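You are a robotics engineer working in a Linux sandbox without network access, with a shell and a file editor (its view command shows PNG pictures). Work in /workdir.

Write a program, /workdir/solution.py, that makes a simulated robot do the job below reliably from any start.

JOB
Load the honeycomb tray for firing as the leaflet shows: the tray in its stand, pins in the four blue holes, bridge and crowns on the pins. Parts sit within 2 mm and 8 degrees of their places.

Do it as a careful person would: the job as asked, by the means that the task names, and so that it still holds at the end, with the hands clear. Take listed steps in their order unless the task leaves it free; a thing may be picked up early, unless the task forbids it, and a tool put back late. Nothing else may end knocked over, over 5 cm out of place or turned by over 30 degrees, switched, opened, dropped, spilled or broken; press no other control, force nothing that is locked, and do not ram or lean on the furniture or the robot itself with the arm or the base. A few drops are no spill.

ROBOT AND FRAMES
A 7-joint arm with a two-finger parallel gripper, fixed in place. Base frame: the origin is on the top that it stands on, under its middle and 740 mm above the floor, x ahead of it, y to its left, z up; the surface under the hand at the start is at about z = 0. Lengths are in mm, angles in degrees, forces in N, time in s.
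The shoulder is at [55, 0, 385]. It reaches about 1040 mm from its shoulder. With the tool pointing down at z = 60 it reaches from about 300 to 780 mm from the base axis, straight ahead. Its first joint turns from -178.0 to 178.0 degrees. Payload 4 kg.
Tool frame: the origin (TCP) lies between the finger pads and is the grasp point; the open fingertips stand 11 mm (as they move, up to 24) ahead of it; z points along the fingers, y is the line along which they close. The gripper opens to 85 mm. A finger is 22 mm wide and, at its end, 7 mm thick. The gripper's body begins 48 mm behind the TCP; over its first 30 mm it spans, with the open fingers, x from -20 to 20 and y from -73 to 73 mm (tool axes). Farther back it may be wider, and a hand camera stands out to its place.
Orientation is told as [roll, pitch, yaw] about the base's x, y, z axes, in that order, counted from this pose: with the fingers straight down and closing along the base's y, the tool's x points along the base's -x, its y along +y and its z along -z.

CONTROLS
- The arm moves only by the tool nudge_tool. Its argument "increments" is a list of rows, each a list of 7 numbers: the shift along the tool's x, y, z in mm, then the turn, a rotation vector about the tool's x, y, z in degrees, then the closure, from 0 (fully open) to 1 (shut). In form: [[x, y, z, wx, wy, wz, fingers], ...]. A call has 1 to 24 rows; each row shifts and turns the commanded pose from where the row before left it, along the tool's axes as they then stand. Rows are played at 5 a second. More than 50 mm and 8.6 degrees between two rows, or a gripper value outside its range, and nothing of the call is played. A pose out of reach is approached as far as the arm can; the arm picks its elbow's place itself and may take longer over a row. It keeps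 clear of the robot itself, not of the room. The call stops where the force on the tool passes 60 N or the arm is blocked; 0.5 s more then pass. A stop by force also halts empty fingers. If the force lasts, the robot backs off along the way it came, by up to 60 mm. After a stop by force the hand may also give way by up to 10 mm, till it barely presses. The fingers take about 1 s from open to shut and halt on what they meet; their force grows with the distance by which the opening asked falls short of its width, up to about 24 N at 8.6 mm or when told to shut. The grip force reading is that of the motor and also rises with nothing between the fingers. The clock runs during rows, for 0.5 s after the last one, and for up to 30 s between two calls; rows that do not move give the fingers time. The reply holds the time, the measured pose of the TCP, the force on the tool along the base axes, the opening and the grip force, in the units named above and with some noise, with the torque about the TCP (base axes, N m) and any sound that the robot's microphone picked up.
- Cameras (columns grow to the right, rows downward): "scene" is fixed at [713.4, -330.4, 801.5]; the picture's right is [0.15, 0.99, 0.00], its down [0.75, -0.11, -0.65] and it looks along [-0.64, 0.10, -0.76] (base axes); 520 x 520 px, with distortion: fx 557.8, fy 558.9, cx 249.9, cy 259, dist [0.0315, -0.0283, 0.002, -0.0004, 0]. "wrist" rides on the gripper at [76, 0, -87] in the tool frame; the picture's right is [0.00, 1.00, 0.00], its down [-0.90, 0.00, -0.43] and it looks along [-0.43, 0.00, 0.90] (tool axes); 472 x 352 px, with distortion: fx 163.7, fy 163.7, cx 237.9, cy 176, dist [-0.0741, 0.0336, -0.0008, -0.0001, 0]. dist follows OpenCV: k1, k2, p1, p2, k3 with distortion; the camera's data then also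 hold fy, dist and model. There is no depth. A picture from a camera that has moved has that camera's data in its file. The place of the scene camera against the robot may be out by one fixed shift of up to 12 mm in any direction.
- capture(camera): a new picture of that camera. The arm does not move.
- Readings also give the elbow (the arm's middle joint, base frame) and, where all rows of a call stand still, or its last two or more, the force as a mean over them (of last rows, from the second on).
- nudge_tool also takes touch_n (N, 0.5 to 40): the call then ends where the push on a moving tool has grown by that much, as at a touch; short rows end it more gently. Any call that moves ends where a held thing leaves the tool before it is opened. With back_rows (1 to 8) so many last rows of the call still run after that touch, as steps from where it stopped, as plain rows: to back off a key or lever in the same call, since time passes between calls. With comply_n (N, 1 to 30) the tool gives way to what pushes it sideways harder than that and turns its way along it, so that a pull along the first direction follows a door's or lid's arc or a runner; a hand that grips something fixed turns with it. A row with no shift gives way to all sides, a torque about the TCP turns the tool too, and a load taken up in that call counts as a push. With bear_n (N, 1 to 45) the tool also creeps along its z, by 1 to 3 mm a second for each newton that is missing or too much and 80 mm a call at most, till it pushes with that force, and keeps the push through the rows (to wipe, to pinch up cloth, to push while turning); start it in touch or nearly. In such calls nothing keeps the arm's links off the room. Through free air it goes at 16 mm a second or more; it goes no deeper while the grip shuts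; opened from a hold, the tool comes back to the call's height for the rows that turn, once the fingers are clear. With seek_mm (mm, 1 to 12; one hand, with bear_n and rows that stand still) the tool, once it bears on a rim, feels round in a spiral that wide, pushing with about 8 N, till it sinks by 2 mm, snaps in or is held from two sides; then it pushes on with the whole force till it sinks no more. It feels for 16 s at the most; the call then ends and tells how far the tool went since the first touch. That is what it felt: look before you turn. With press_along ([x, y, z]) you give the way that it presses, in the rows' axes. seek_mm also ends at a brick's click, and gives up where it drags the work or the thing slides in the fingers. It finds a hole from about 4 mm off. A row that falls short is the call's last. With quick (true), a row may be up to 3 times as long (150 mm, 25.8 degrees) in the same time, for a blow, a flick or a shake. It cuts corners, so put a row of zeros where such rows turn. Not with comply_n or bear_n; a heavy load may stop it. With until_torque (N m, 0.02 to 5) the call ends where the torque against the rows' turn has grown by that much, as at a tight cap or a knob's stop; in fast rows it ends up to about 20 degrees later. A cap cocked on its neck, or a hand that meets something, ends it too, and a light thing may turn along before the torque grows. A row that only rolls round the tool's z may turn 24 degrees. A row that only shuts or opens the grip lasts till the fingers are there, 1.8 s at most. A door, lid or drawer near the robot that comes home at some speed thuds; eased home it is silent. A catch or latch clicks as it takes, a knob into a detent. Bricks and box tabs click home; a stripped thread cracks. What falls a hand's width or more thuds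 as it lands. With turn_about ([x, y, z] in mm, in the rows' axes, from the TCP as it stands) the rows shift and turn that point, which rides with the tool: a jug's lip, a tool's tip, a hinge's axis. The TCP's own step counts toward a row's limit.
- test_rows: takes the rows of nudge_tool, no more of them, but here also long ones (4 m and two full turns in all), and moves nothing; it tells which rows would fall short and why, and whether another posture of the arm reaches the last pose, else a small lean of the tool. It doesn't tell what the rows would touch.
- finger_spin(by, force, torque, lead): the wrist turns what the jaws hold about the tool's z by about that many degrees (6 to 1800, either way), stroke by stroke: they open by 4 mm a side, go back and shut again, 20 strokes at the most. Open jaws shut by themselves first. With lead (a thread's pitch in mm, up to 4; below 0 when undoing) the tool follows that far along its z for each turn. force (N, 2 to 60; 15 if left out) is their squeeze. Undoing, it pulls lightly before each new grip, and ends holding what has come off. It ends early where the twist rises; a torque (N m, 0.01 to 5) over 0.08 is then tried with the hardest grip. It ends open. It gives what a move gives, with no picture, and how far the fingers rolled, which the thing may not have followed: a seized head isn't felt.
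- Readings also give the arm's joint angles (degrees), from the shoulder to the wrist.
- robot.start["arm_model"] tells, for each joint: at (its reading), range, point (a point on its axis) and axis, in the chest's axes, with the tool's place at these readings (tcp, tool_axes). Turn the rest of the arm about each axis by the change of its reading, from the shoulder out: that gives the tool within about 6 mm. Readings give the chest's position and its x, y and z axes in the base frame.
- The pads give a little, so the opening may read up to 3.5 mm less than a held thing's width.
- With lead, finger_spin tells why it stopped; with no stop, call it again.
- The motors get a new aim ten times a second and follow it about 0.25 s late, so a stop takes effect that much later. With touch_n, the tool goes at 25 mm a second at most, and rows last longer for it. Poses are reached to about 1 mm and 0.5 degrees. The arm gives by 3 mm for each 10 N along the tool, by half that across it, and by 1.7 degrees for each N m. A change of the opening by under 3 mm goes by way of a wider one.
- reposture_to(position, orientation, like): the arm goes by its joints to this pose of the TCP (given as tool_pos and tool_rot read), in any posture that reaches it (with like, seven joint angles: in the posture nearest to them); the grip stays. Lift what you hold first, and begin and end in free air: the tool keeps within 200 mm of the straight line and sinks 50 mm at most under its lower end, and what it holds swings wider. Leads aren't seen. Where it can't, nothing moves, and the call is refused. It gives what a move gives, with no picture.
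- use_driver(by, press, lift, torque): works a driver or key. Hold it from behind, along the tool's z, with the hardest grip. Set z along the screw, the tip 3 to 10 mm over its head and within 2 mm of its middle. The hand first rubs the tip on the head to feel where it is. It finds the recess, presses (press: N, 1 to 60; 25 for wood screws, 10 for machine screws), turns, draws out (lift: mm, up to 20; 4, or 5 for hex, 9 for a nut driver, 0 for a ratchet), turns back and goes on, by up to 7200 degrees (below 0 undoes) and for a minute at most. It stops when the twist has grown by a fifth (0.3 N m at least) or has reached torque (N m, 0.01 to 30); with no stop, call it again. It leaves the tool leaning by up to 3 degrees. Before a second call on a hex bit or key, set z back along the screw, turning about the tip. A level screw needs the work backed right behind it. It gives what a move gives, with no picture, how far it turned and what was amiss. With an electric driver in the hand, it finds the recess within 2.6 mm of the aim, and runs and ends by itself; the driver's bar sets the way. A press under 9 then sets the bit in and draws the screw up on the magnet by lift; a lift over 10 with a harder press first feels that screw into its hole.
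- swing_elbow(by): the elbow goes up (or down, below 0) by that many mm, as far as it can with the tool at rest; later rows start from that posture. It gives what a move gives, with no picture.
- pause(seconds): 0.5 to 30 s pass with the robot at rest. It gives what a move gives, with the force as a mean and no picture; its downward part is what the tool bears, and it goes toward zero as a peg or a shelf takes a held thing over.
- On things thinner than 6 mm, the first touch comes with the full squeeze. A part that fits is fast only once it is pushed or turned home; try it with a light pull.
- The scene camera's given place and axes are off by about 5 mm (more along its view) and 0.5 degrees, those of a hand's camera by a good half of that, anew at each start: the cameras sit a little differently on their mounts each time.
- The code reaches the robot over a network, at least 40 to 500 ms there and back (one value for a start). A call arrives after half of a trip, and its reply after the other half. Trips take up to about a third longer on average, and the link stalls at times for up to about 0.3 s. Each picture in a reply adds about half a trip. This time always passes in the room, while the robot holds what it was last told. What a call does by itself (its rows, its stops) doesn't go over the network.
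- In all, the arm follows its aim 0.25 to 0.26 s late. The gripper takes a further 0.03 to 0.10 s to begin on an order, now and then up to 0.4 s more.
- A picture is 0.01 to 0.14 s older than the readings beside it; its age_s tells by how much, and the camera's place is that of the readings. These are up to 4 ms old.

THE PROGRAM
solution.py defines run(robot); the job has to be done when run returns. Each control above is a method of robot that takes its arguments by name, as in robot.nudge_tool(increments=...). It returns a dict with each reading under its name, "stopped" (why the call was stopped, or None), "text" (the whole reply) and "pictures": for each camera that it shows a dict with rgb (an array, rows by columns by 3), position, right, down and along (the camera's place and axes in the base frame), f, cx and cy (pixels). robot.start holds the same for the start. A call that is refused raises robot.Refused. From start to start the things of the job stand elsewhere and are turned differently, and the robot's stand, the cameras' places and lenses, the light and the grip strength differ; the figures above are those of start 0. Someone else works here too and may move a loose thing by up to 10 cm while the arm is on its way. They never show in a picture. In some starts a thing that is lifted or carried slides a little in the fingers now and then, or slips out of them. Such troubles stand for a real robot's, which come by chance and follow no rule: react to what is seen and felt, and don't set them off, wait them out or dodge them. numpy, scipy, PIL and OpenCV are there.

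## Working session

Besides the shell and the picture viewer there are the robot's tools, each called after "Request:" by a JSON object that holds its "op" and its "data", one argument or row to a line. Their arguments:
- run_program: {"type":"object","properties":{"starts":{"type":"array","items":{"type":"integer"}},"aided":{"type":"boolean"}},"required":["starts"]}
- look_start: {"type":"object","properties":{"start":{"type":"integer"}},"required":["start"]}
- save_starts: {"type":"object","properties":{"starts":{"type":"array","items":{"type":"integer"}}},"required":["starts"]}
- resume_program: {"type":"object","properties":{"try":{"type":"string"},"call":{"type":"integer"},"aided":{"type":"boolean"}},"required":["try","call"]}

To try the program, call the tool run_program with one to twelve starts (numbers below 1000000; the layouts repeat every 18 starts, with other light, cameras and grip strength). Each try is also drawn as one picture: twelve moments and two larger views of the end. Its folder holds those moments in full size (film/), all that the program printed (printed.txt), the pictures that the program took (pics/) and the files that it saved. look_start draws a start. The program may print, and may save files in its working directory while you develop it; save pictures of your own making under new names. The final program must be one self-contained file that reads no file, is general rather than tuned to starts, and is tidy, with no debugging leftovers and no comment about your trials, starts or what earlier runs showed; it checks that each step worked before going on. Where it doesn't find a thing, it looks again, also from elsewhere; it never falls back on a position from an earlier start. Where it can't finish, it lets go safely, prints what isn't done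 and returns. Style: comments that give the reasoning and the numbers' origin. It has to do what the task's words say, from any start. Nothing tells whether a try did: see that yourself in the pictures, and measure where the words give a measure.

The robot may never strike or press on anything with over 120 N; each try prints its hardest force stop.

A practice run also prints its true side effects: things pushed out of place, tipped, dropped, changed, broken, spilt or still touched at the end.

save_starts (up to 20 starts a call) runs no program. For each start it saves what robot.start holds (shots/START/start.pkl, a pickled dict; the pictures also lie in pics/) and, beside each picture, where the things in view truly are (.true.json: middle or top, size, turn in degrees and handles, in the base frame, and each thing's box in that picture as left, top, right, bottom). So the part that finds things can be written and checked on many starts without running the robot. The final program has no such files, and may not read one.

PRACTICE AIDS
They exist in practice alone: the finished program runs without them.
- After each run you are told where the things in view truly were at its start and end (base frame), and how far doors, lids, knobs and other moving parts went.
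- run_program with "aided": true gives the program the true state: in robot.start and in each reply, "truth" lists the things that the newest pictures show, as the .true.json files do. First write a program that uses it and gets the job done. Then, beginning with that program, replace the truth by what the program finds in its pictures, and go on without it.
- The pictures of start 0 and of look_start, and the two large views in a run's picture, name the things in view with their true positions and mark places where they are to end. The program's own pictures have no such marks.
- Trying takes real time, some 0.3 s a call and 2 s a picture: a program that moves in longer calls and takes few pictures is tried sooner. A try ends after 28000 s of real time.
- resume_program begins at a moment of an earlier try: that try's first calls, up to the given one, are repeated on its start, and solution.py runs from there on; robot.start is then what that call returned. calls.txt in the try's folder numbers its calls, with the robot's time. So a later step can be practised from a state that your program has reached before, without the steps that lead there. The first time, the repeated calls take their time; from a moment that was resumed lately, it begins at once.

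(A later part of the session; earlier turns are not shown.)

```bash
mkdir -p /workdir/dev; cd /workdir; cat > dev/base0.py <<'E'
import numpy as np, cv2, pickle
from scipy.spatial.transform import Rotation as Rot
R0=np.diag([-1.,1.,-1.])
def rot_of(r): return Rot.from_euler('xyz',r['tool_rot'],degrees=True).as_matrix()@R0
def down(yaw,pitch=0,roll=0):
    return Rot.from_euler('xyz',[roll,pitch,yaw],degrees=True).as_matrix()@R0
class Arm:
    def __init__(s,robot):
        s.robot=robot; s.r=robot.start; s.g=0.0; s.shots=[]
    @property
    def p(s): return np.array(s.r['tool_pos'],float)
    @property
    def R(s): return rot_of(s.r)
    def rows(s,p,R,step=40,turn=8,g=None):
        p0,Ra=s.p,s.R
        w=Rot.from_matrix(Ra.T@R).as_rotvec(degrees=True)
        d=np.array(p)-p0
        n=int(max(1,np.ceil(np.linalg.norm(d)/step),np.ceil(np.linalg.norm(w)/turn)))
        out=[]
        for i in range(n):
            Ri=Ra@Rot.from_rotvec(w*i/n,degrees=True).as_matrix()
            out.append([*map(float,Ri.T@d/n),*map(float,w/n),s.g])
        return out
    def play(s,rows,**k):
        for i in range(0,len(rows),24):
            s.r=s.robot.nudge_tool(increments=rows[i:i+24],**k)
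            if s.r['stopped']:
                print('STOP',s.r['stopped']); break
        return s.r
    def go(s,p,R=None,step=40,turn=8,**k):
        if R is None:R=s.R
        s.play(s.rows(p,R,step,turn),**k)
        return s.r
    def grip(s,g):
        s.g=g; return s.play([[0,0,0,0,0,0,g]])
    def shot(s,name,cam='wrist'):
        r=s.robot.capture(camera=cam); s.r=r
        s.shots.append((name,r))
        return r
    def save(s): pickle.dump(s.shots,open('shots.pkl','wb'))
E
cat dev/base0.py > solution.py; cat >> solution.py <<'E'
def run(robot):
    a=Arm(robot)
    print(robot.start.keys())
    n=np.array([np.cos(np.radians(43)),np.sin(np.radians(43)),0]); t=np.array([-n[1],n[0],0])
    a.go([145,-322,330],down(0))
    print(a.r['text']); print(a.r.keys(), a.r.get('pictures',{}).keys())
    a.go([145,-322,330],down(-137))
    print(a.r['text'])
    a.shot('over')
    print(a.r['text'])
    c=np.array([-8,-487,133.]); up=-n*np.sin(np.radians(27))+np.array([0,0,np.cos(np.radians(27))]); N=np.cross(t,up)
    print(N)
    R=down(-137,-35)
    print(R)
    for v,us in ((50,(-150,-50,50,150)),(-70,(150,0,-150))):
        for u in us:
            tgt=c+u*t+v*up
            p=tgt+N*45+up*55
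            a.go(p,R); print(np.round(p),a.r['tool_pos'],a.r['tool_rot'],a.r['joint angles'],a.r['contact_force'])
            a.shot(f'leaf{u}_{v}')
    a.go([145,-322,200],down(-137))
    a.save()
E
```

```text
(no output)
```

Request:
{"op": "run_program", "data": {
  "starts": [0],
  "aided": true
}}

```text
start 0: the program crashed; ended at 7 s after 3 calls; force stops 0; side effects: none; picture: runs/003_start0/film.png
truly, at the start (base frame, mm): honeycomb tray middle [226.0, -206.0, 7.0], turned -5.0 degrees; firing pin middle [226.0, -452.0, 20.0], turned -45.0 degrees; firing pin middle [204.0, -430.0, 20.0], turned -45.0 degrees; firing pin middle [181.0, -407.0, 20.0], turned -45.0 degrees; firing pin middle [249.0, -475.0, 20.0], turned -45.0 degrees; unglazed crown middle [57.0, -283.0, 19.0], turned 135.0 degrees; unglazed crown middle [29.0, -254.0, 19.0], turned 135.0 degrees; porcelain bridge middle [85.0, -226.0, 19.0], turned 135.0 degrees; leaflet middle [-29.0, -507.0, 133.0], turned 133.0 degrees; steel tray stand middle [145.0, -322.0, 16.0], turned 135.0 degrees; firing board middle [145.0, -322.0, 10.0], turned 135.0 degrees
truly, at the end (base frame, mm): honeycomb tray middle [226.0, -206.0, 7.0], turned -5.0 degrees; firing pin middle [226.0, -452.0, 20.0], turned -45.0 degrees; firing pin middle [204.0, -430.0, 20.0], turned -45.0 degrees; firing pin middle [181.0, -407.0, 20.0], turned -45.0 degrees; firing pin middle [249.0, -475.0, 20.0], turned -45.0 degrees; unglazed crown middle [57.0, -283.0, 19.0], turned 135.0 degrees; unglazed crown middle [29.0, -254.0, 19.0], turned 135.0 degrees; porcelain bridge middle [85.0, -226.0, 19.0], turned 135.0 degrees; steel tray stand middle [145.0, -322.0, 16.0], turned 135.0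 degrees; firing board middle [145.0, -322.0, 10.0], turned 135.0 degrees; leaflet middle [-29.0, -507.0, 133.0], turned 133.0 degrees
dict_keys(['stopped', 'text', 'time', 'tool_pos', 'tool_rot', 'contact_force', 'moment', 'gripper_width', 'finger_force', 'joint angles', 'elbow', 'chest position', 'chest axes', 'truth', 'pictures', 'arm_model'])
time: 1.7
tool_pos: [143.5, -323.1, 330.3]
tool_rot: [-0.3, 0.1, 0.1]
contact_force: [0.2, -1.1, 0.1]
moment: [0.0, -0.01, -0.04]
gripper_width: 85.4
finger_force: 0.1
joint angles: [-73.2, 8.5, 2.8, 112.4, -0.3, 58.9, -103.8]
elbow: [75.2, -60.8, 802.8]
joints allow a turn about the tool's z of: [70.0, -290.0]
chest position: [-0.1, -0.0, 384.9]
chest axes: [[1.0, 0.0, 0.0], [0.0, 1.0, 0.0], [0.0, 0.0, 1.0]]
dict_keys(['stopped', 'text', 'time', 'tool_pos', 'tool_rot', 'contact_force', 'moment', 'gripper_width', 'finger_force', 'joint angles', 'elbow', "joints allow a turn about the tool's z of", 'chest position', 'chest axes', 'truth', 'pictures']) dict_keys([])
time: 6.8
tool_pos: [146.7, -320.7, 330.4]
tool_rot: [-0.2, 0.0, -137.2]
contact_force: [-0.1, 0.3, -0.1]
moment: [0.0, -0.01, -0.02]
gripper_width: 85.4
finger_force: 0.0
joint angles: [-18.3, 56.2, 115.0, 113.7, -49.0, 95.7, -175.5]
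elbow: [390.2, -124.6, 614.9]
joints allow a turn about the tool's z of: [10.0, -360.0]
chest position: [-0.1, -0.0, 384.9]
chest axes: [[1.0, 0.0, 0.0], [0.0, 1.0, 0.0], [0.0, 0.0, 1.0]]
taken
[0.65164092 0.60766499 0.4539905 ]
[[ 0.59908988  0.68199836 -0.41948725]
 [ 0.55866035 -0.7313537  -0.39117819]
 [-0.57357644  0.         -0.81915204]]
Traceback (most recent call last):
  File "solution.py", line 59, in run
    a.go(p,R); print(np.round(p),a.r['tool_pos'],a.r['tool_rot'],a.r['joint angles'],a.r['contact_force'])
    ~~~~^^^^^
  File "solution.py", line 32, in go
    s.play(s.rows(p,R,step,turn),**k)
           ~~~~~~^^^^^^^^^^^^^^^
  File "solution.py", line 15, in rows
    p0,Ra=s.p,s.R
          ^^^
  File "solution.py", line 11, in p
    def p(s): return np.array(s.r['tool_pos'],float)
                              ~~~^^^^^^^^^^^^
KeyError: 'tool_pos'
```

```bash
cd /workdir; cat > dev/base0.py <<'E'
import numpy as np, cv2, pickle
from scipy.spatial.transform import Rotation as Rot
R0=np.diag([-1.,1.,-1.])
def rot_of(r): return Rot.from_euler('xyz',r['tool_rot'],degrees=True).as_matrix()@R0
def down(yaw,pitch=0,roll=0):
    return Rot.from_euler('xyz',[roll,pitch,yaw],degrees=True).as_matrix()@R0
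class Arm:
    def __init__(s,robot):
        s.robot=robot; s.r=robot.start; s.g=0.0; s.shots=[]
    @property
    def p(s): return np.array(s.r['tool_pos'],float)
    @property
    def R(s): return rot_of(s.r)
    def rows(s,p,R,step=40,turn=8,g=None):
        p0,Ra=s.p,s.R
        w=Rot.from_matrix(Ra.T@R).as_rotvec(degrees=True)
        d=np.array(p)-p0
        n=int(max(1,np.ceil(np.linalg.norm(d)/step),np.ceil(np.linalg.norm(w)/turn)))
        out=[]
        for i in range(n):
            Ri=Ra@Rot.from_rotvec(w*i/n,degrees=True).as_matrix()
            out.append([*map(float,Ri.T@d/n),*map(float,w/n),s.g])
        return out
    def play(s,rows,**k):
        for i in range(0,len(rows),24):
            s.r=s.robot.nudge_tool(increments=rows[i:i+24],**k)
            if s.r['stopped']:
                print('STOP',s.r['stopped']); break
        return s.r
    def go(s,p,R=None,step=40,turn=8,**k):
        if R is None:R=s.R
        s.play(s.rows(p,R,step,turn),**k)
        return s.r
    def grip(s,g):
        s.g=g; return s.play([[0,0,0,0,0,0,g]])
    def shot(s,name,cam='wrist'):
        r=s.robot.capture(camera=cam)
        s.shots.append((name,r,s.r))
        return r
    def save(s): pickle.dump(s.shots,open('shots.pkl','wb'))
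E
cat dev/base0.py > solution.py; cat >> solution.py <<'E'
def run(robot):
    a=Arm(robot)
    n=np.array([np.cos(np.radians(43)),np.sin(np.radians(43)),0]); t=np.array([-n[1],n[0],0])
    a.go([145,-322,330],down(0))
    a.go([145,-322,330],down(110))
    a.go([145,-322,330],down(223))
    print(a.r['text'])
    r=a.shot('over'); print(r.keys())
    c=np.array([-8,-487,133.]); up=-n*np.sin(np.radians(27))+np.array([0,0,np.cos(np.radians(27))]); N=np.cross(t,up)
    R=down(223,-35)
    for v,us in ((50,(-150,-50,50,150)),(-70,(150,0,-150))):
        for u in us:
            tgt=c+u*t+v*up
            p=tgt+N*45+up*10
            a.go(p,R); print(np.round(p),a.r['tool_pos'],a.r['tool_rot'],a.r['joint angles'],a.r['contact_force'])
            a.shot(f'leaf{u}_{v}')
    a.go([145,-322,200],down(223))
    a.save()
E
```

```text
(no output)
```

Request:
{"op": "run_program", "data": {
  "starts": [0],
  "aided": true
}}

```text
start 0: the program ran to its end; ended at 31 s after 19 calls; force stops 0; side effects: none; picture: runs/004_start0/film.png
truly, at the start (base frame, mm): honeycomb tray middle [226.0, -206.0, 7.0], turned -5.0 degrees; firing pin middle [226.0, -452.0, 20.0], turned -45.0 degrees; firing pin middle [204.0, -430.0, 20.0], turned -45.0 degrees; firing pin middle [181.0, -407.0, 20.0], turned -45.0 degrees; firing pin middle [249.0, -475.0, 20.0], turned -45.0 degrees; unglazed crown middle [57.0, -283.0, 19.0], turned 135.0 degrees; unglazed crown middle [29.0, -254.0, 19.0], turned 135.0 degrees; porcelain bridge middle [85.0, -226.0, 19.0], turned 135.0 degrees; leaflet middle [-29.0, -507.0, 133.0], turned 133.0 degrees; steel tray stand middle [145.0, -322.0, 16.0], turned 135.0 degrees; firing board middle [145.0, -322.0, 10.0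], turned 135.0 degrees
truly, at the end (base frame, mm): honeycomb tray middle [226.0, -206.0, 7.0], turned -5.0 degrees; firing pin middle [226.0, -452.0, 20.0], turned -45.0 degrees; firing pin middle [204.0, -430.0, 20.0], turned -45.0 degrees; firing pin middle [181.0, -407.0, 20.0], turned -45.0 degrees; firing pin middle [249.0, -475.0, 20.0], turned -45.0 degrees; unglazed crown middle [57.0, -283.0, 19.0], turned 135.0 degrees; unglazed crown middle [29.0, -254.0, 19.0], turned 135.0 degrees; porcelain bridge middle [85.0, -226.0, 19.0], turned 135.0 degrees; steel tray stand middle [145.0, -322.0, 16.0], turned 135.0 degrees; firing board middle [145.0, -322.0, 10.0], turned 135.0 degrees; leaflet middle [-29.0, -507.0, 133.0], turned 133.0 degrees
time: 9.1
tool_pos: [143.0, -322.0, 331.1]
tool_rot: [0.0, 0.0, -137.3]
contact_force: [0.8, 0.4, 0.0]
moment: [0.01, 0.02, -0.03]
gripper_width: 85.4
finger_force: 0.0
joint angles: [-97.5, 10.0, -25.1, 111.5, 5.0, 59.5, 112.8]
elbow: [44.9, -65.9, 799.6]
joints allow a turn about the tool's z of: [290.0, -140.0]
chest position: [-0.1, -0.0, 384.9]
chest axes: [[1.0, 0.0, 0.0], [0.0, 1.0, 0.0], [0.0, 0.0, 1.0]]
dict_keys(['stopped', 'text', 'taken', 'truth', 'pictures'])
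[ 104. -588.  207.] [104.0, -586.4, 209.7] [-0.1, -34.7, -137.0] [-71.0, 42.6, -1.9, 94.6, 54.3, 42.0, 71.3] [-1.0, -0.4, 0.0]
[  36. -515.  207.] [37.6, -514.0, 205.4] [0.3, -34.9, -136.9] [-71.7, 35.2, 4.8, 113.6, 66.5, 30.0, 59.6] [0.6, 1.3, -0.3]
[ -33. -442.  207.] [-32.6, -439.6, 206.6] [-0.1, -35.3, -136.9] [-72.8, 29.5, 13.9, 129.7, 92.2, 20.9, 38.5] [-0.1, 1.0, 0.3]
[-101. -369.  207.] [-100.7, -371.2, 205.8] [0.0, -35.1, -137.0] [-95.5, 25.2, 2.2, 141.5, 124.6, 25.3, 18.1] [-0.1, -0.1, -0.2]
[ -61. -331.  100.] [-77.9, -353.0, 141.0] [-0.2, -34.7, -137.5] [-137.9, 86.1, -85.9, 144.9, 111.9, 112.5, 38.6] [0.6, -1.2, 0.3]
[  41. -441.  100.] [43.9, -441.0, 97.4] [-0.5, -35.3, -136.7] [-112.7, 78.3, -67.8, 125.4, 110.7, 96.1, 29.1] [1.6, -0.2, -0.7]
[ 144. -551.  100.] [139.9, -550.6, 105.1] [0.1, -34.8, -137.0] [-100.7, 79.6, -70.0, 98.7, 107.4, 93.3, 44.3] [-0.5, 0.3, 0.6]
```

```bash
cd /workdir; ls runs/004_start0 runs/004_start0/pics; cat runs/004_start0/calls.txt | cut -c1-200; python3 -c "
import cv2,numpy as np,glob
fs=sorted(glob.glob('runs/004_start0/pics/*wrist.png'))
print(fs)
ims=[cv2.resize(cv2.imread(f),None,fx=2,fy=2,interpolation=cv2.INTER_CUBIC) for f in fs[-8:]]
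cv2.imwrite('/tmp/a.png',np.vstack([np.hstack(ims[0:2]),np.hstack(ims[2:4])]))
cv2.imwrite('/tmp/b.png',np.vstack([np.hstack(ims[4:6]),np.hstack(ims[6:8])]))
"
```

```text
runs/004_start0:
calls.txt
film
film.png
pics
printed.txt
shots.pkl
solution.py

runs/004_start0/pics:
000_scene.json
000_scene.png
000_wrist.json
000_wrist.png
005_wrist.json
005_wrist.png
008_wrist.json
008_wrist.png
010_wrist.json
010_wrist.png
012_wrist.json
012_wrist.png
015_wrist.json
015_wrist.png
018_wrist.json
018_wrist.png
020_wrist.json
020_wrist.png
022_wrist.json
022_wrist.png
1 1.8 s nudge_tool
2 5.4 s nudge_tool
3 9.1 s nudge_tool
4 9.3 s capture
5 11.8 s nudge_tool
6 12.1 s capture
7 13.5 s nudge_tool
8 13.8 s capture
9 15.3 s nudge_tool
10 15.5 s capture
11 17.0 s nudge_tool
12 17.2 s capture
13 22.9 s nudge_tool
14 23.1 s capture
15 24.8 s nudge_tool
16 25.0 s capture
17 27.5 s nudge_tool
18 27.7 s capture
19 30.7 s nudge_tool
['runs/004_start0/pics/000_wrist.png', 'runs/004_start0/pics/005_wrist.png', 'runs/004_start0/pics/008_wrist.png', 'runs/004_start0/pics/010_wrist.png', 'runs/004_start0/pics/012_wrist.png', 'runs/004_start0/pics/015_wrist.png', 'runs/004_start0/pics/018_wrist.png', 'runs/004_start0/pics/020_wrist.png', 'runs/004_start0/pics/022_wrist.png']
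```

View /tmp/a.png

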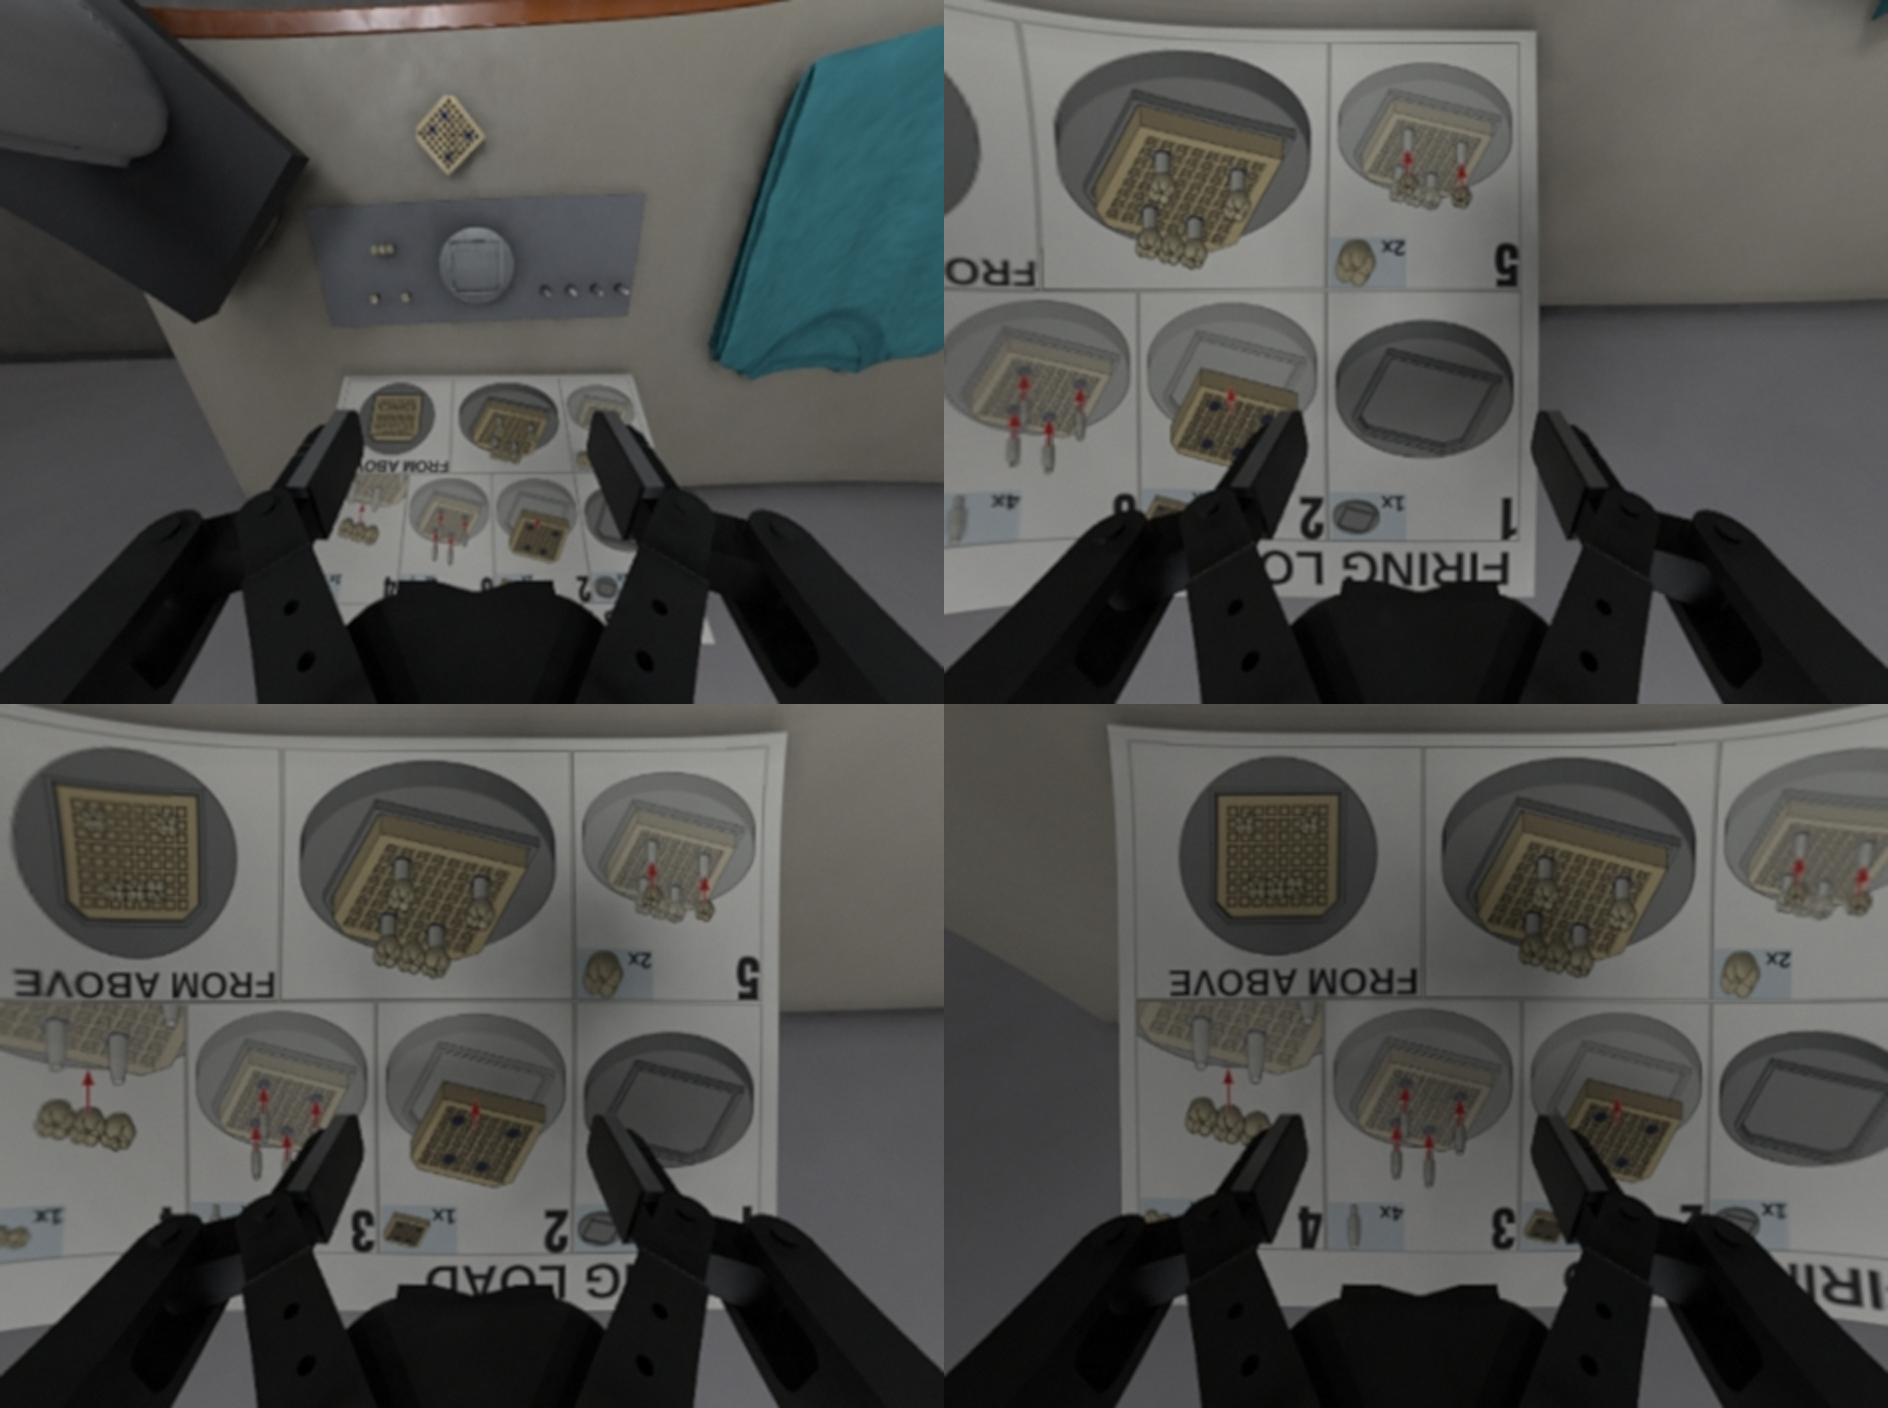

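View /tmp/b.png

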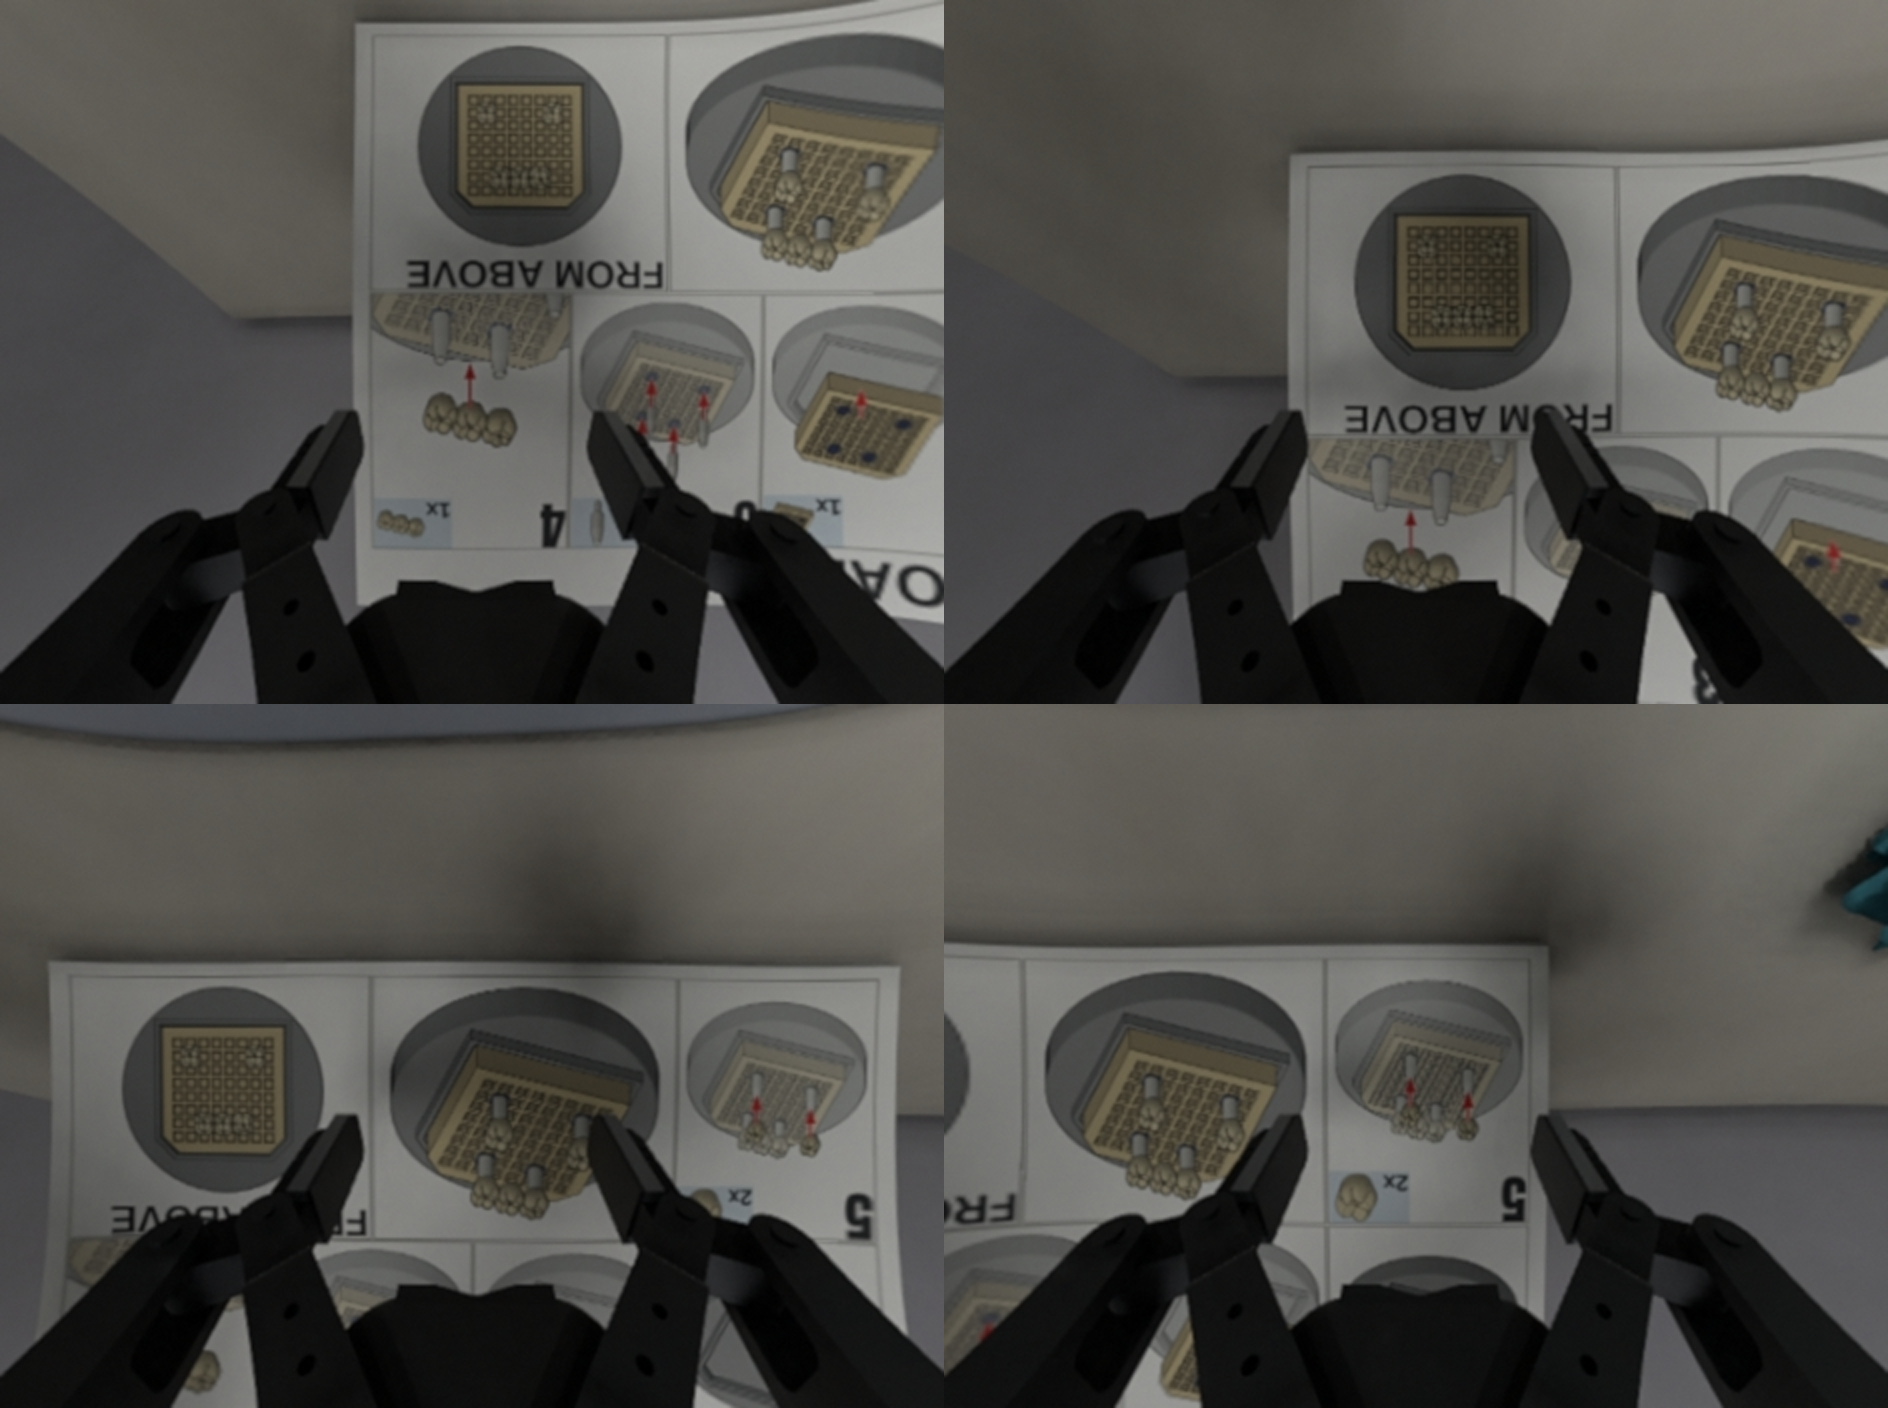

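View /workdir/runs/004_start0/film.png

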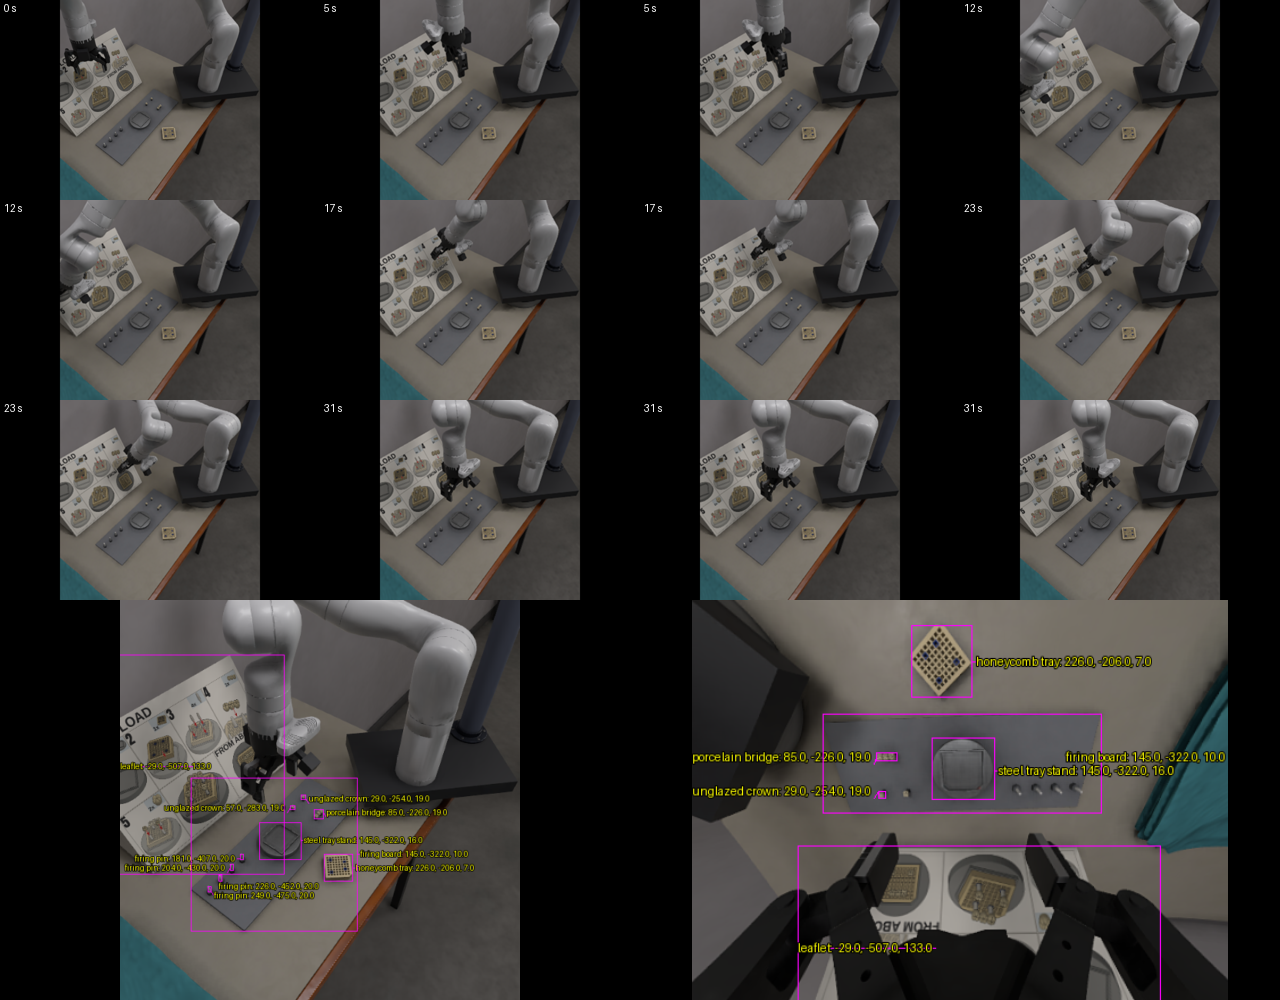

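```bash
cd /workdir; python3 -c "
import cv2,numpy as np,glob
def c(f,x0,y0,x1,y1,s):
    i=cv2.imread('runs/004_start0/pics/'+f+'_wrist.png')[y0:y1,x0:x1]
    i=cv2.resize(i,None,fx=s,fy=s,interpolation=cv2.INTER_LANCZOS4)[::-1,::-1]
    return np.clip(i*1.7,0,255).astype('u1')
a=c('015',190,15,330,135,6);b=c('012',245,20,385,140,6);d=c('010',0,140,140,260,6);e=c('015',180,155,320,275,6)
cv2.imwrite('/tmp/a.png',np.vstack([np.hstack([a,b]),np.hstack([d,e])]))
"
cat dev/base0.py > solution.py; cat >> solution.py <<'E'
def run(robot):
    a=Arm(robot)
    a.go([145,-322,300],down(0))
    a.go([145,-322,200],down(110))
    def look(name,c,z,yaw,back=0):
        R=down(yaw)
        p=np.array([c[0],c[1],z])-back*R[:,0]
        a.go(p,R,step=25); a.play([[0]*6+[a.g]]*2); print(name,np.round(p,1),a.r['tool_pos'],a.r['tool_rot'],a.r['joint angles'],a.r['contact_force'])
        a.shot(name)
    look('stand',(145,-322),100,135,50)
    look('stand',(145,-322),45,135,50)
    look('stand',(145,-322),45,135,0)
    look('br',(85,-226),60,135,30)
    look('br',(85,-226),60,45,0)
    look('br',(85,-226),25,45,0)
    look('br',(85,-226),35,45,50)
    look('cr',(57,-283),50,45,0)
    look('cr',(57,-283),25,45,0)
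    look('cr',(57,-283),60,45,0)
    look('pin',(204,-430),60,45,0)
    look('pin',(204,-430),25,45,0)
    look('pin',(204,-430),60,45,0)
    look('tray',(226,-206),60,85,50)
    look('tray',(226,-206),30,85,60)
    look('tray',(226,-206),30,85,0)
    a.save()
E
```

```text
(no output)
```

View /tmp/a.png

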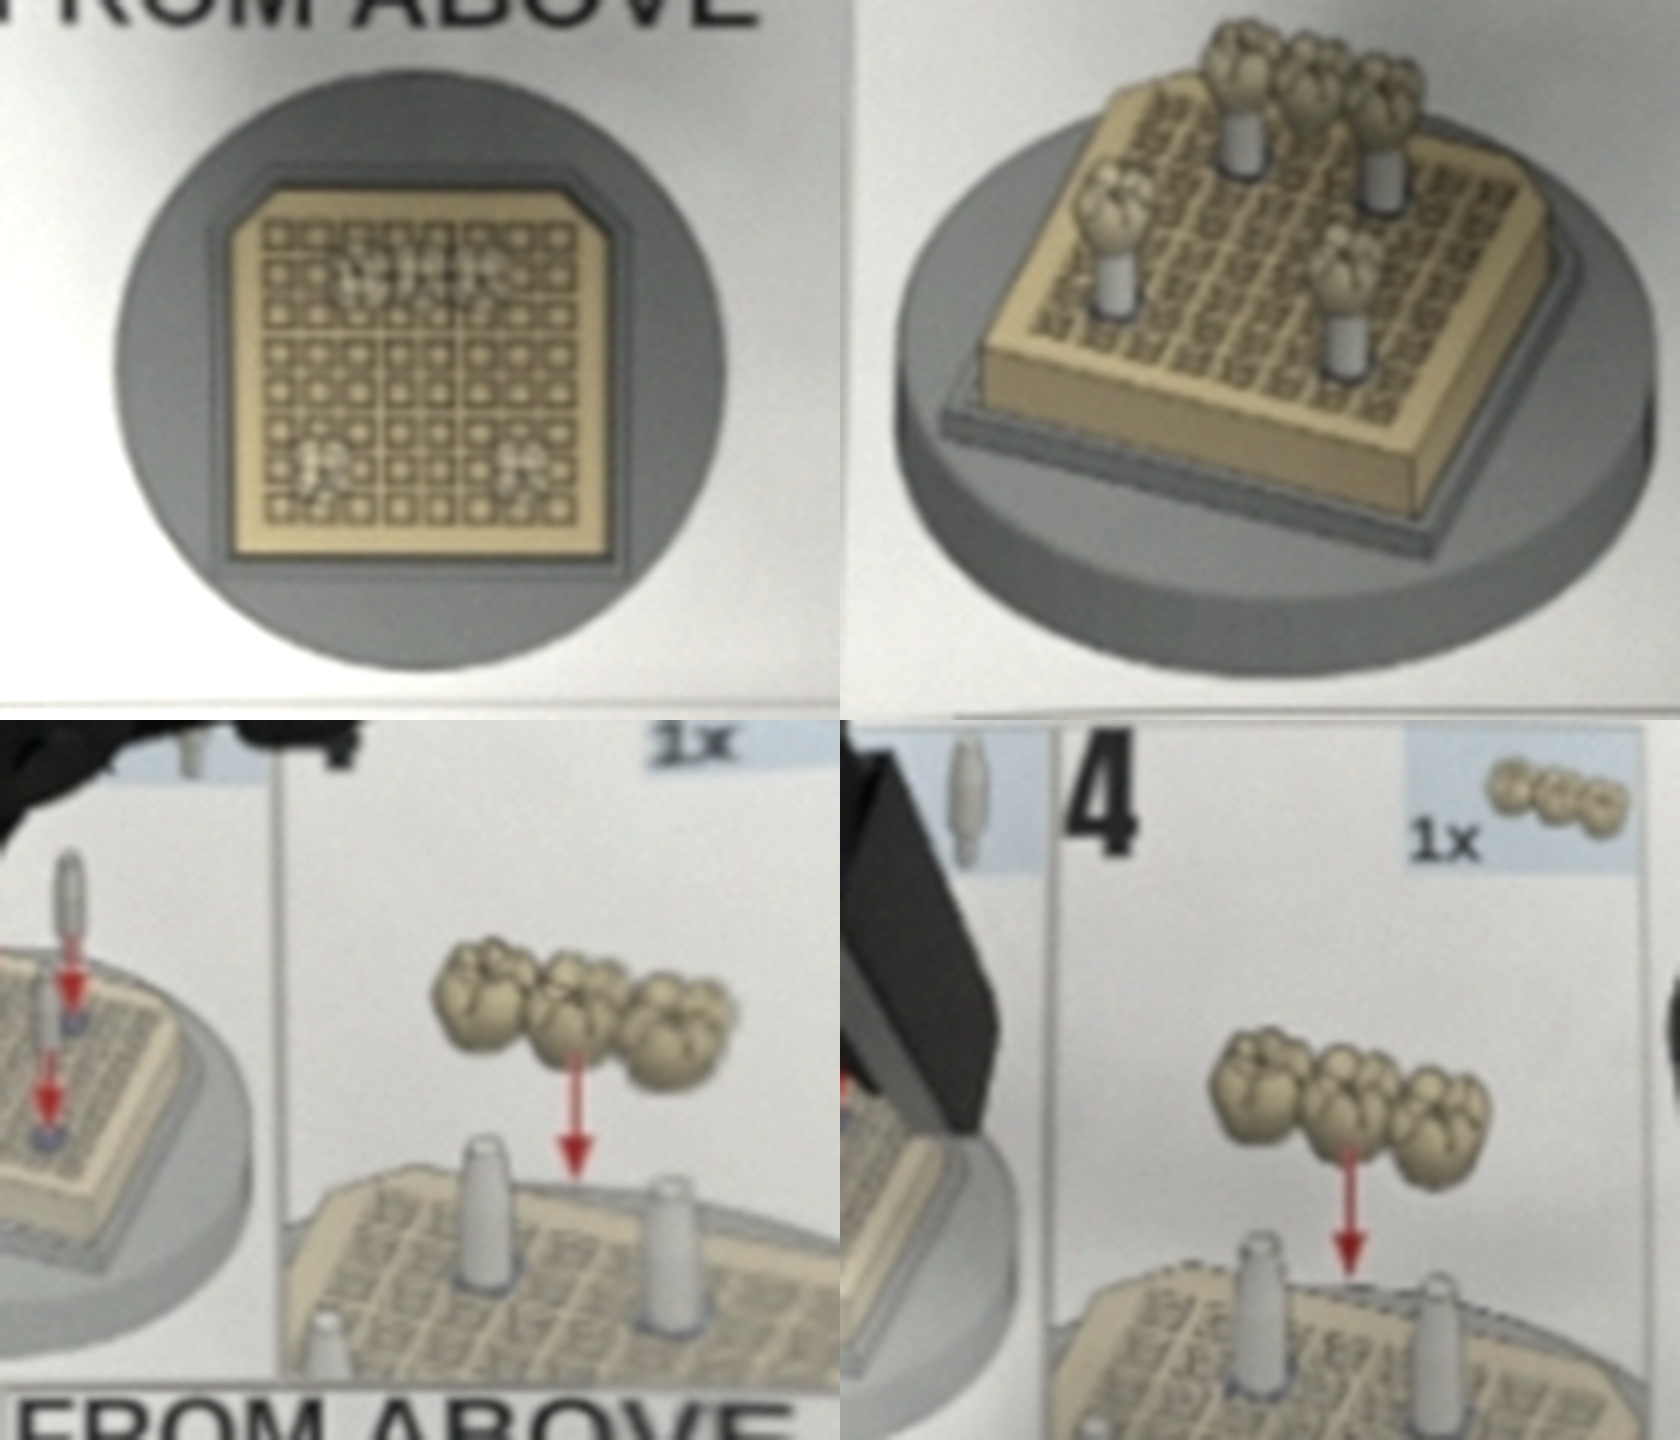

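Request:
{"op": "run_program", "data": {
  "starts": [0],
  "aided": true
}}

```text
start 0: the program ran to its end; ended at 59 s after 50 calls; force stops 0; side effects: none; picture: runs/005_start0/film.png
truly, at the start (base frame, mm): honeycomb tray middle [226.0, -206.0, 7.0], turned -5.0 degrees; firing pin middle [226.0, -452.0, 20.0], turned -45.0 degrees; firing pin middle [204.0, -430.0, 20.0], turned -45.0 degrees; firing pin middle [181.0, -407.0, 20.0], turned -45.0 degrees; firing pin middle [249.0, -475.0, 20.0], turned -45.0 degrees; unglazed crown middle [57.0, -283.0, 19.0], turned 135.0 degrees; unglazed crown middle [29.0, -254.0, 19.0], turned 135.0 degrees; porcelain bridge middle [85.0, -226.0, 19.0], turned 135.0 degrees; leaflet middle [-29.0, -507.0, 133.0], turned 133.0 degrees; steel tray stand middle [145.0, -322.0, 16.0], turned 135.0 degrees; firing board middle [145.0, -322.0, 10.0], turned 135.0 degrees
truly, at the end (base frame, mm): honeycomb tray middle [226.0, -206.0, 7.0], turned -5.0 degrees; firing pin middle [226.0, -452.0, 20.0], turned -45.0 degrees; firing pin middle [204.0, -430.0, 20.0], turned -45.0 degrees; firing pin middle [181.0, -407.0, 20.0], turned -45.0 degrees; firing pin middle [249.0, -475.0, 20.0], turned -45.0 degrees; unglazed crown middle [57.0, -283.0, 19.0], turned 135.0 degrees; unglazed crown middle [29.0, -255.0, 19.0], turned 134.0 degrees; porcelain bridge middle [85.0, -226.0, 19.0], turned 135.0 degrees; steel tray stand middle [145.0, -322.0, 16.0], turned 135.0 degrees; firing board middle [145.0, -322.0, 10.0], turned 135.0 degrees; leaflet middle [-29.0, -507.0, 133.0], turned 133.0 degrees
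stand [ 109.6 -286.6  100. ] [108.2, -288.9, 100.8] [0.0, 0.0, 135.0] [-87.1, 37.3, -8.5, 135.5, 34.6, 9.0, 1.1] [-0.2, 0.0, -0.6]
stand [ 109.6 -286.6   45. ] [110.8, -284.7, 44.1] [0.0, 0.0, 135.0] [-77.2, 47.8, 3.9, 136.4, 35.3, -5.1, -0.3] [1.0, -0.2, 0.6]
stand [ 145. -322.   45.] [144.7, -322.2, 45.4] [0.0, 0.0, 135.0] [-78.2, 47.8, -3.6, 128.2, 33.1, 4.8, -2.3] [0.1, -1.0, -0.2]
br [  63.8 -204.8   60. ] [89.0, -241.1, 52.3] [0.0, 0.0, 135.0] [-77.2, 47.6, 8.5, 145.1, 27.0, -13.9, 11.6] [-0.1, -0.2, -0.3]
br [  85. -226.   60.] [84.9, -230.0, 57.9] [0.2, -0.6, 60.1] [-130.3, 96.1, -85.9, 145.0, -83.7, -92.4, 45.3] [-0.3, -0.5, 0.3]
br [  85. -226.   25.] [85.6, -228.1, 25.6] [0.1, -0.1, 44.9] [-130.9, 107.5, -85.8, 145.0, -76.6, -101.9, 31.6] [-0.1, 0.4, 0.4]
br [ 120.4 -190.6   35. ] [85.6, -228.1, 25.6] [0.1, -0.1, 44.9] [-130.9, 107.5, -85.8, 145.0, -76.6, -101.9, 31.6] [-0.6, -0.1, 0.1]
cr [  57. -283.   50.] [57.9, -283.9, 48.6] [0.1, -0.1, 44.9] [-137.4, 99.6, -88.3, 135.8, -82.2, -95.7, 46.8] [0.3, 0.2, 0.5]
cr [  57. -283.   25.] [55.7, -282.2, 27.2] [0.6, -0.1, 44.9] [-138.0, 102.3, -85.1, 135.2, -78.3, -95.8, 47.7] [-0.9, 0.8, 6.8]
cr [  57. -283.   60.] [56.7, -283.8, 59.2] [-0.5, 0.2, 45.1] [-137.6, 98.4, -89.8, 136.5, -83.5, -95.8, 46.6] [-1.1, -1.0, 0.5]
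pin [ 204. -430.   60.] [205.6, -428.4, 59.3] [0.0, 0.1, 45.1] [-111.5, 96.6, -92.0, 104.1, -84.0, -93.6, 52.8] [-0.1, -0.2, 0.5]
pin [ 204. -430.   25.] [203.3, -430.0, 25.9] [0.0, 0.1, 45.1] [-112.0, 99.7, -89.4, 103.5, -80.3, -91.8, 53.7] [0.1, 0.5, -0.1]
pin [ 204. -430.   60.] [204.6, -430.0, 61.1] [0.1, -0.2, 44.7] [-111.6, 96.5, -92.3, 103.6, -84.5, -93.8, 53.0] [0.3, 0.1, -0.1]
tray [ 230.4 -156.2   60. ] [230.1, -158.6, 56.8] [0.3, -0.1, 84.9] [-89.0, 96.5, -85.8, 145.1, -83.1, -93.0, 28.8] [-0.2, -0.5, 0.8]
tray [ 231.2 -146.2   30. ] [230.1, -158.6, 56.9] [0.3, -0.1, 84.9] [-89.0, 96.5, -85.8, 145.1, -83.1, -93.0, 28.8] [0.3, 0.5, 0.0]
tray [ 226. -206.   30.] [226.1, -205.2, 29.9] [0.3, -0.1, 84.9] [-98.3, 99.2, -82.1, 138.8, -78.2, -91.9, 43.9] [-0.9, -0.5, 0.0]
```

```bash
cd /workdir; cat > dev/mont.py <<'E'
import cv2,numpy as np,pickle,sys
def mont(ims,cols):
    h=max(i.shape[0] for i in ims);w=max(i.shape[1] for i in ims)
    ims=[np.pad(i,((0,h-i.shape[0]),(0,w-i.shape[1]),(0,0))) for i in ims]
    while len(ims)%cols: ims.append(np.zeros_like(ims[0]))
    return np.vstack([np.hstack(ims[i:i+cols]) for i in range(0,len(ims),cols)])
def crop(rgb,x0,y0,x1,y1,s,gain=1.5,txt=None):
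    i=cv2.resize(np.ascontiguousarray(rgb[y0:y1,x0:x1,::-1]),None,fx=s,fy=s,interpolation=cv2.INTER_CUBIC)
    i=np.clip(i*gain,0,255).astype('u1')
    if txt: cv2.putText(i,txt,(3,14),0,0.5,(0,255,255),1)
    return i
E
python3 -c "
import sys;sys.path.insert(0,'dev')
from mont import *
S=pickle.load(open('runs/005_start0/shots.pkl','rb'))
ims=[crop(r['pictures']['wrist']['rgb'],138,80,338,260,3,txt=f'{k} {n}') for k,(n,r,s) in enumerate(S)]
cv2.imwrite('/tmp/a.png',mont([ims[i] for i in (1,2,3,5,8,11,13,14,15)],3))
"
```

```text
(no output)
```

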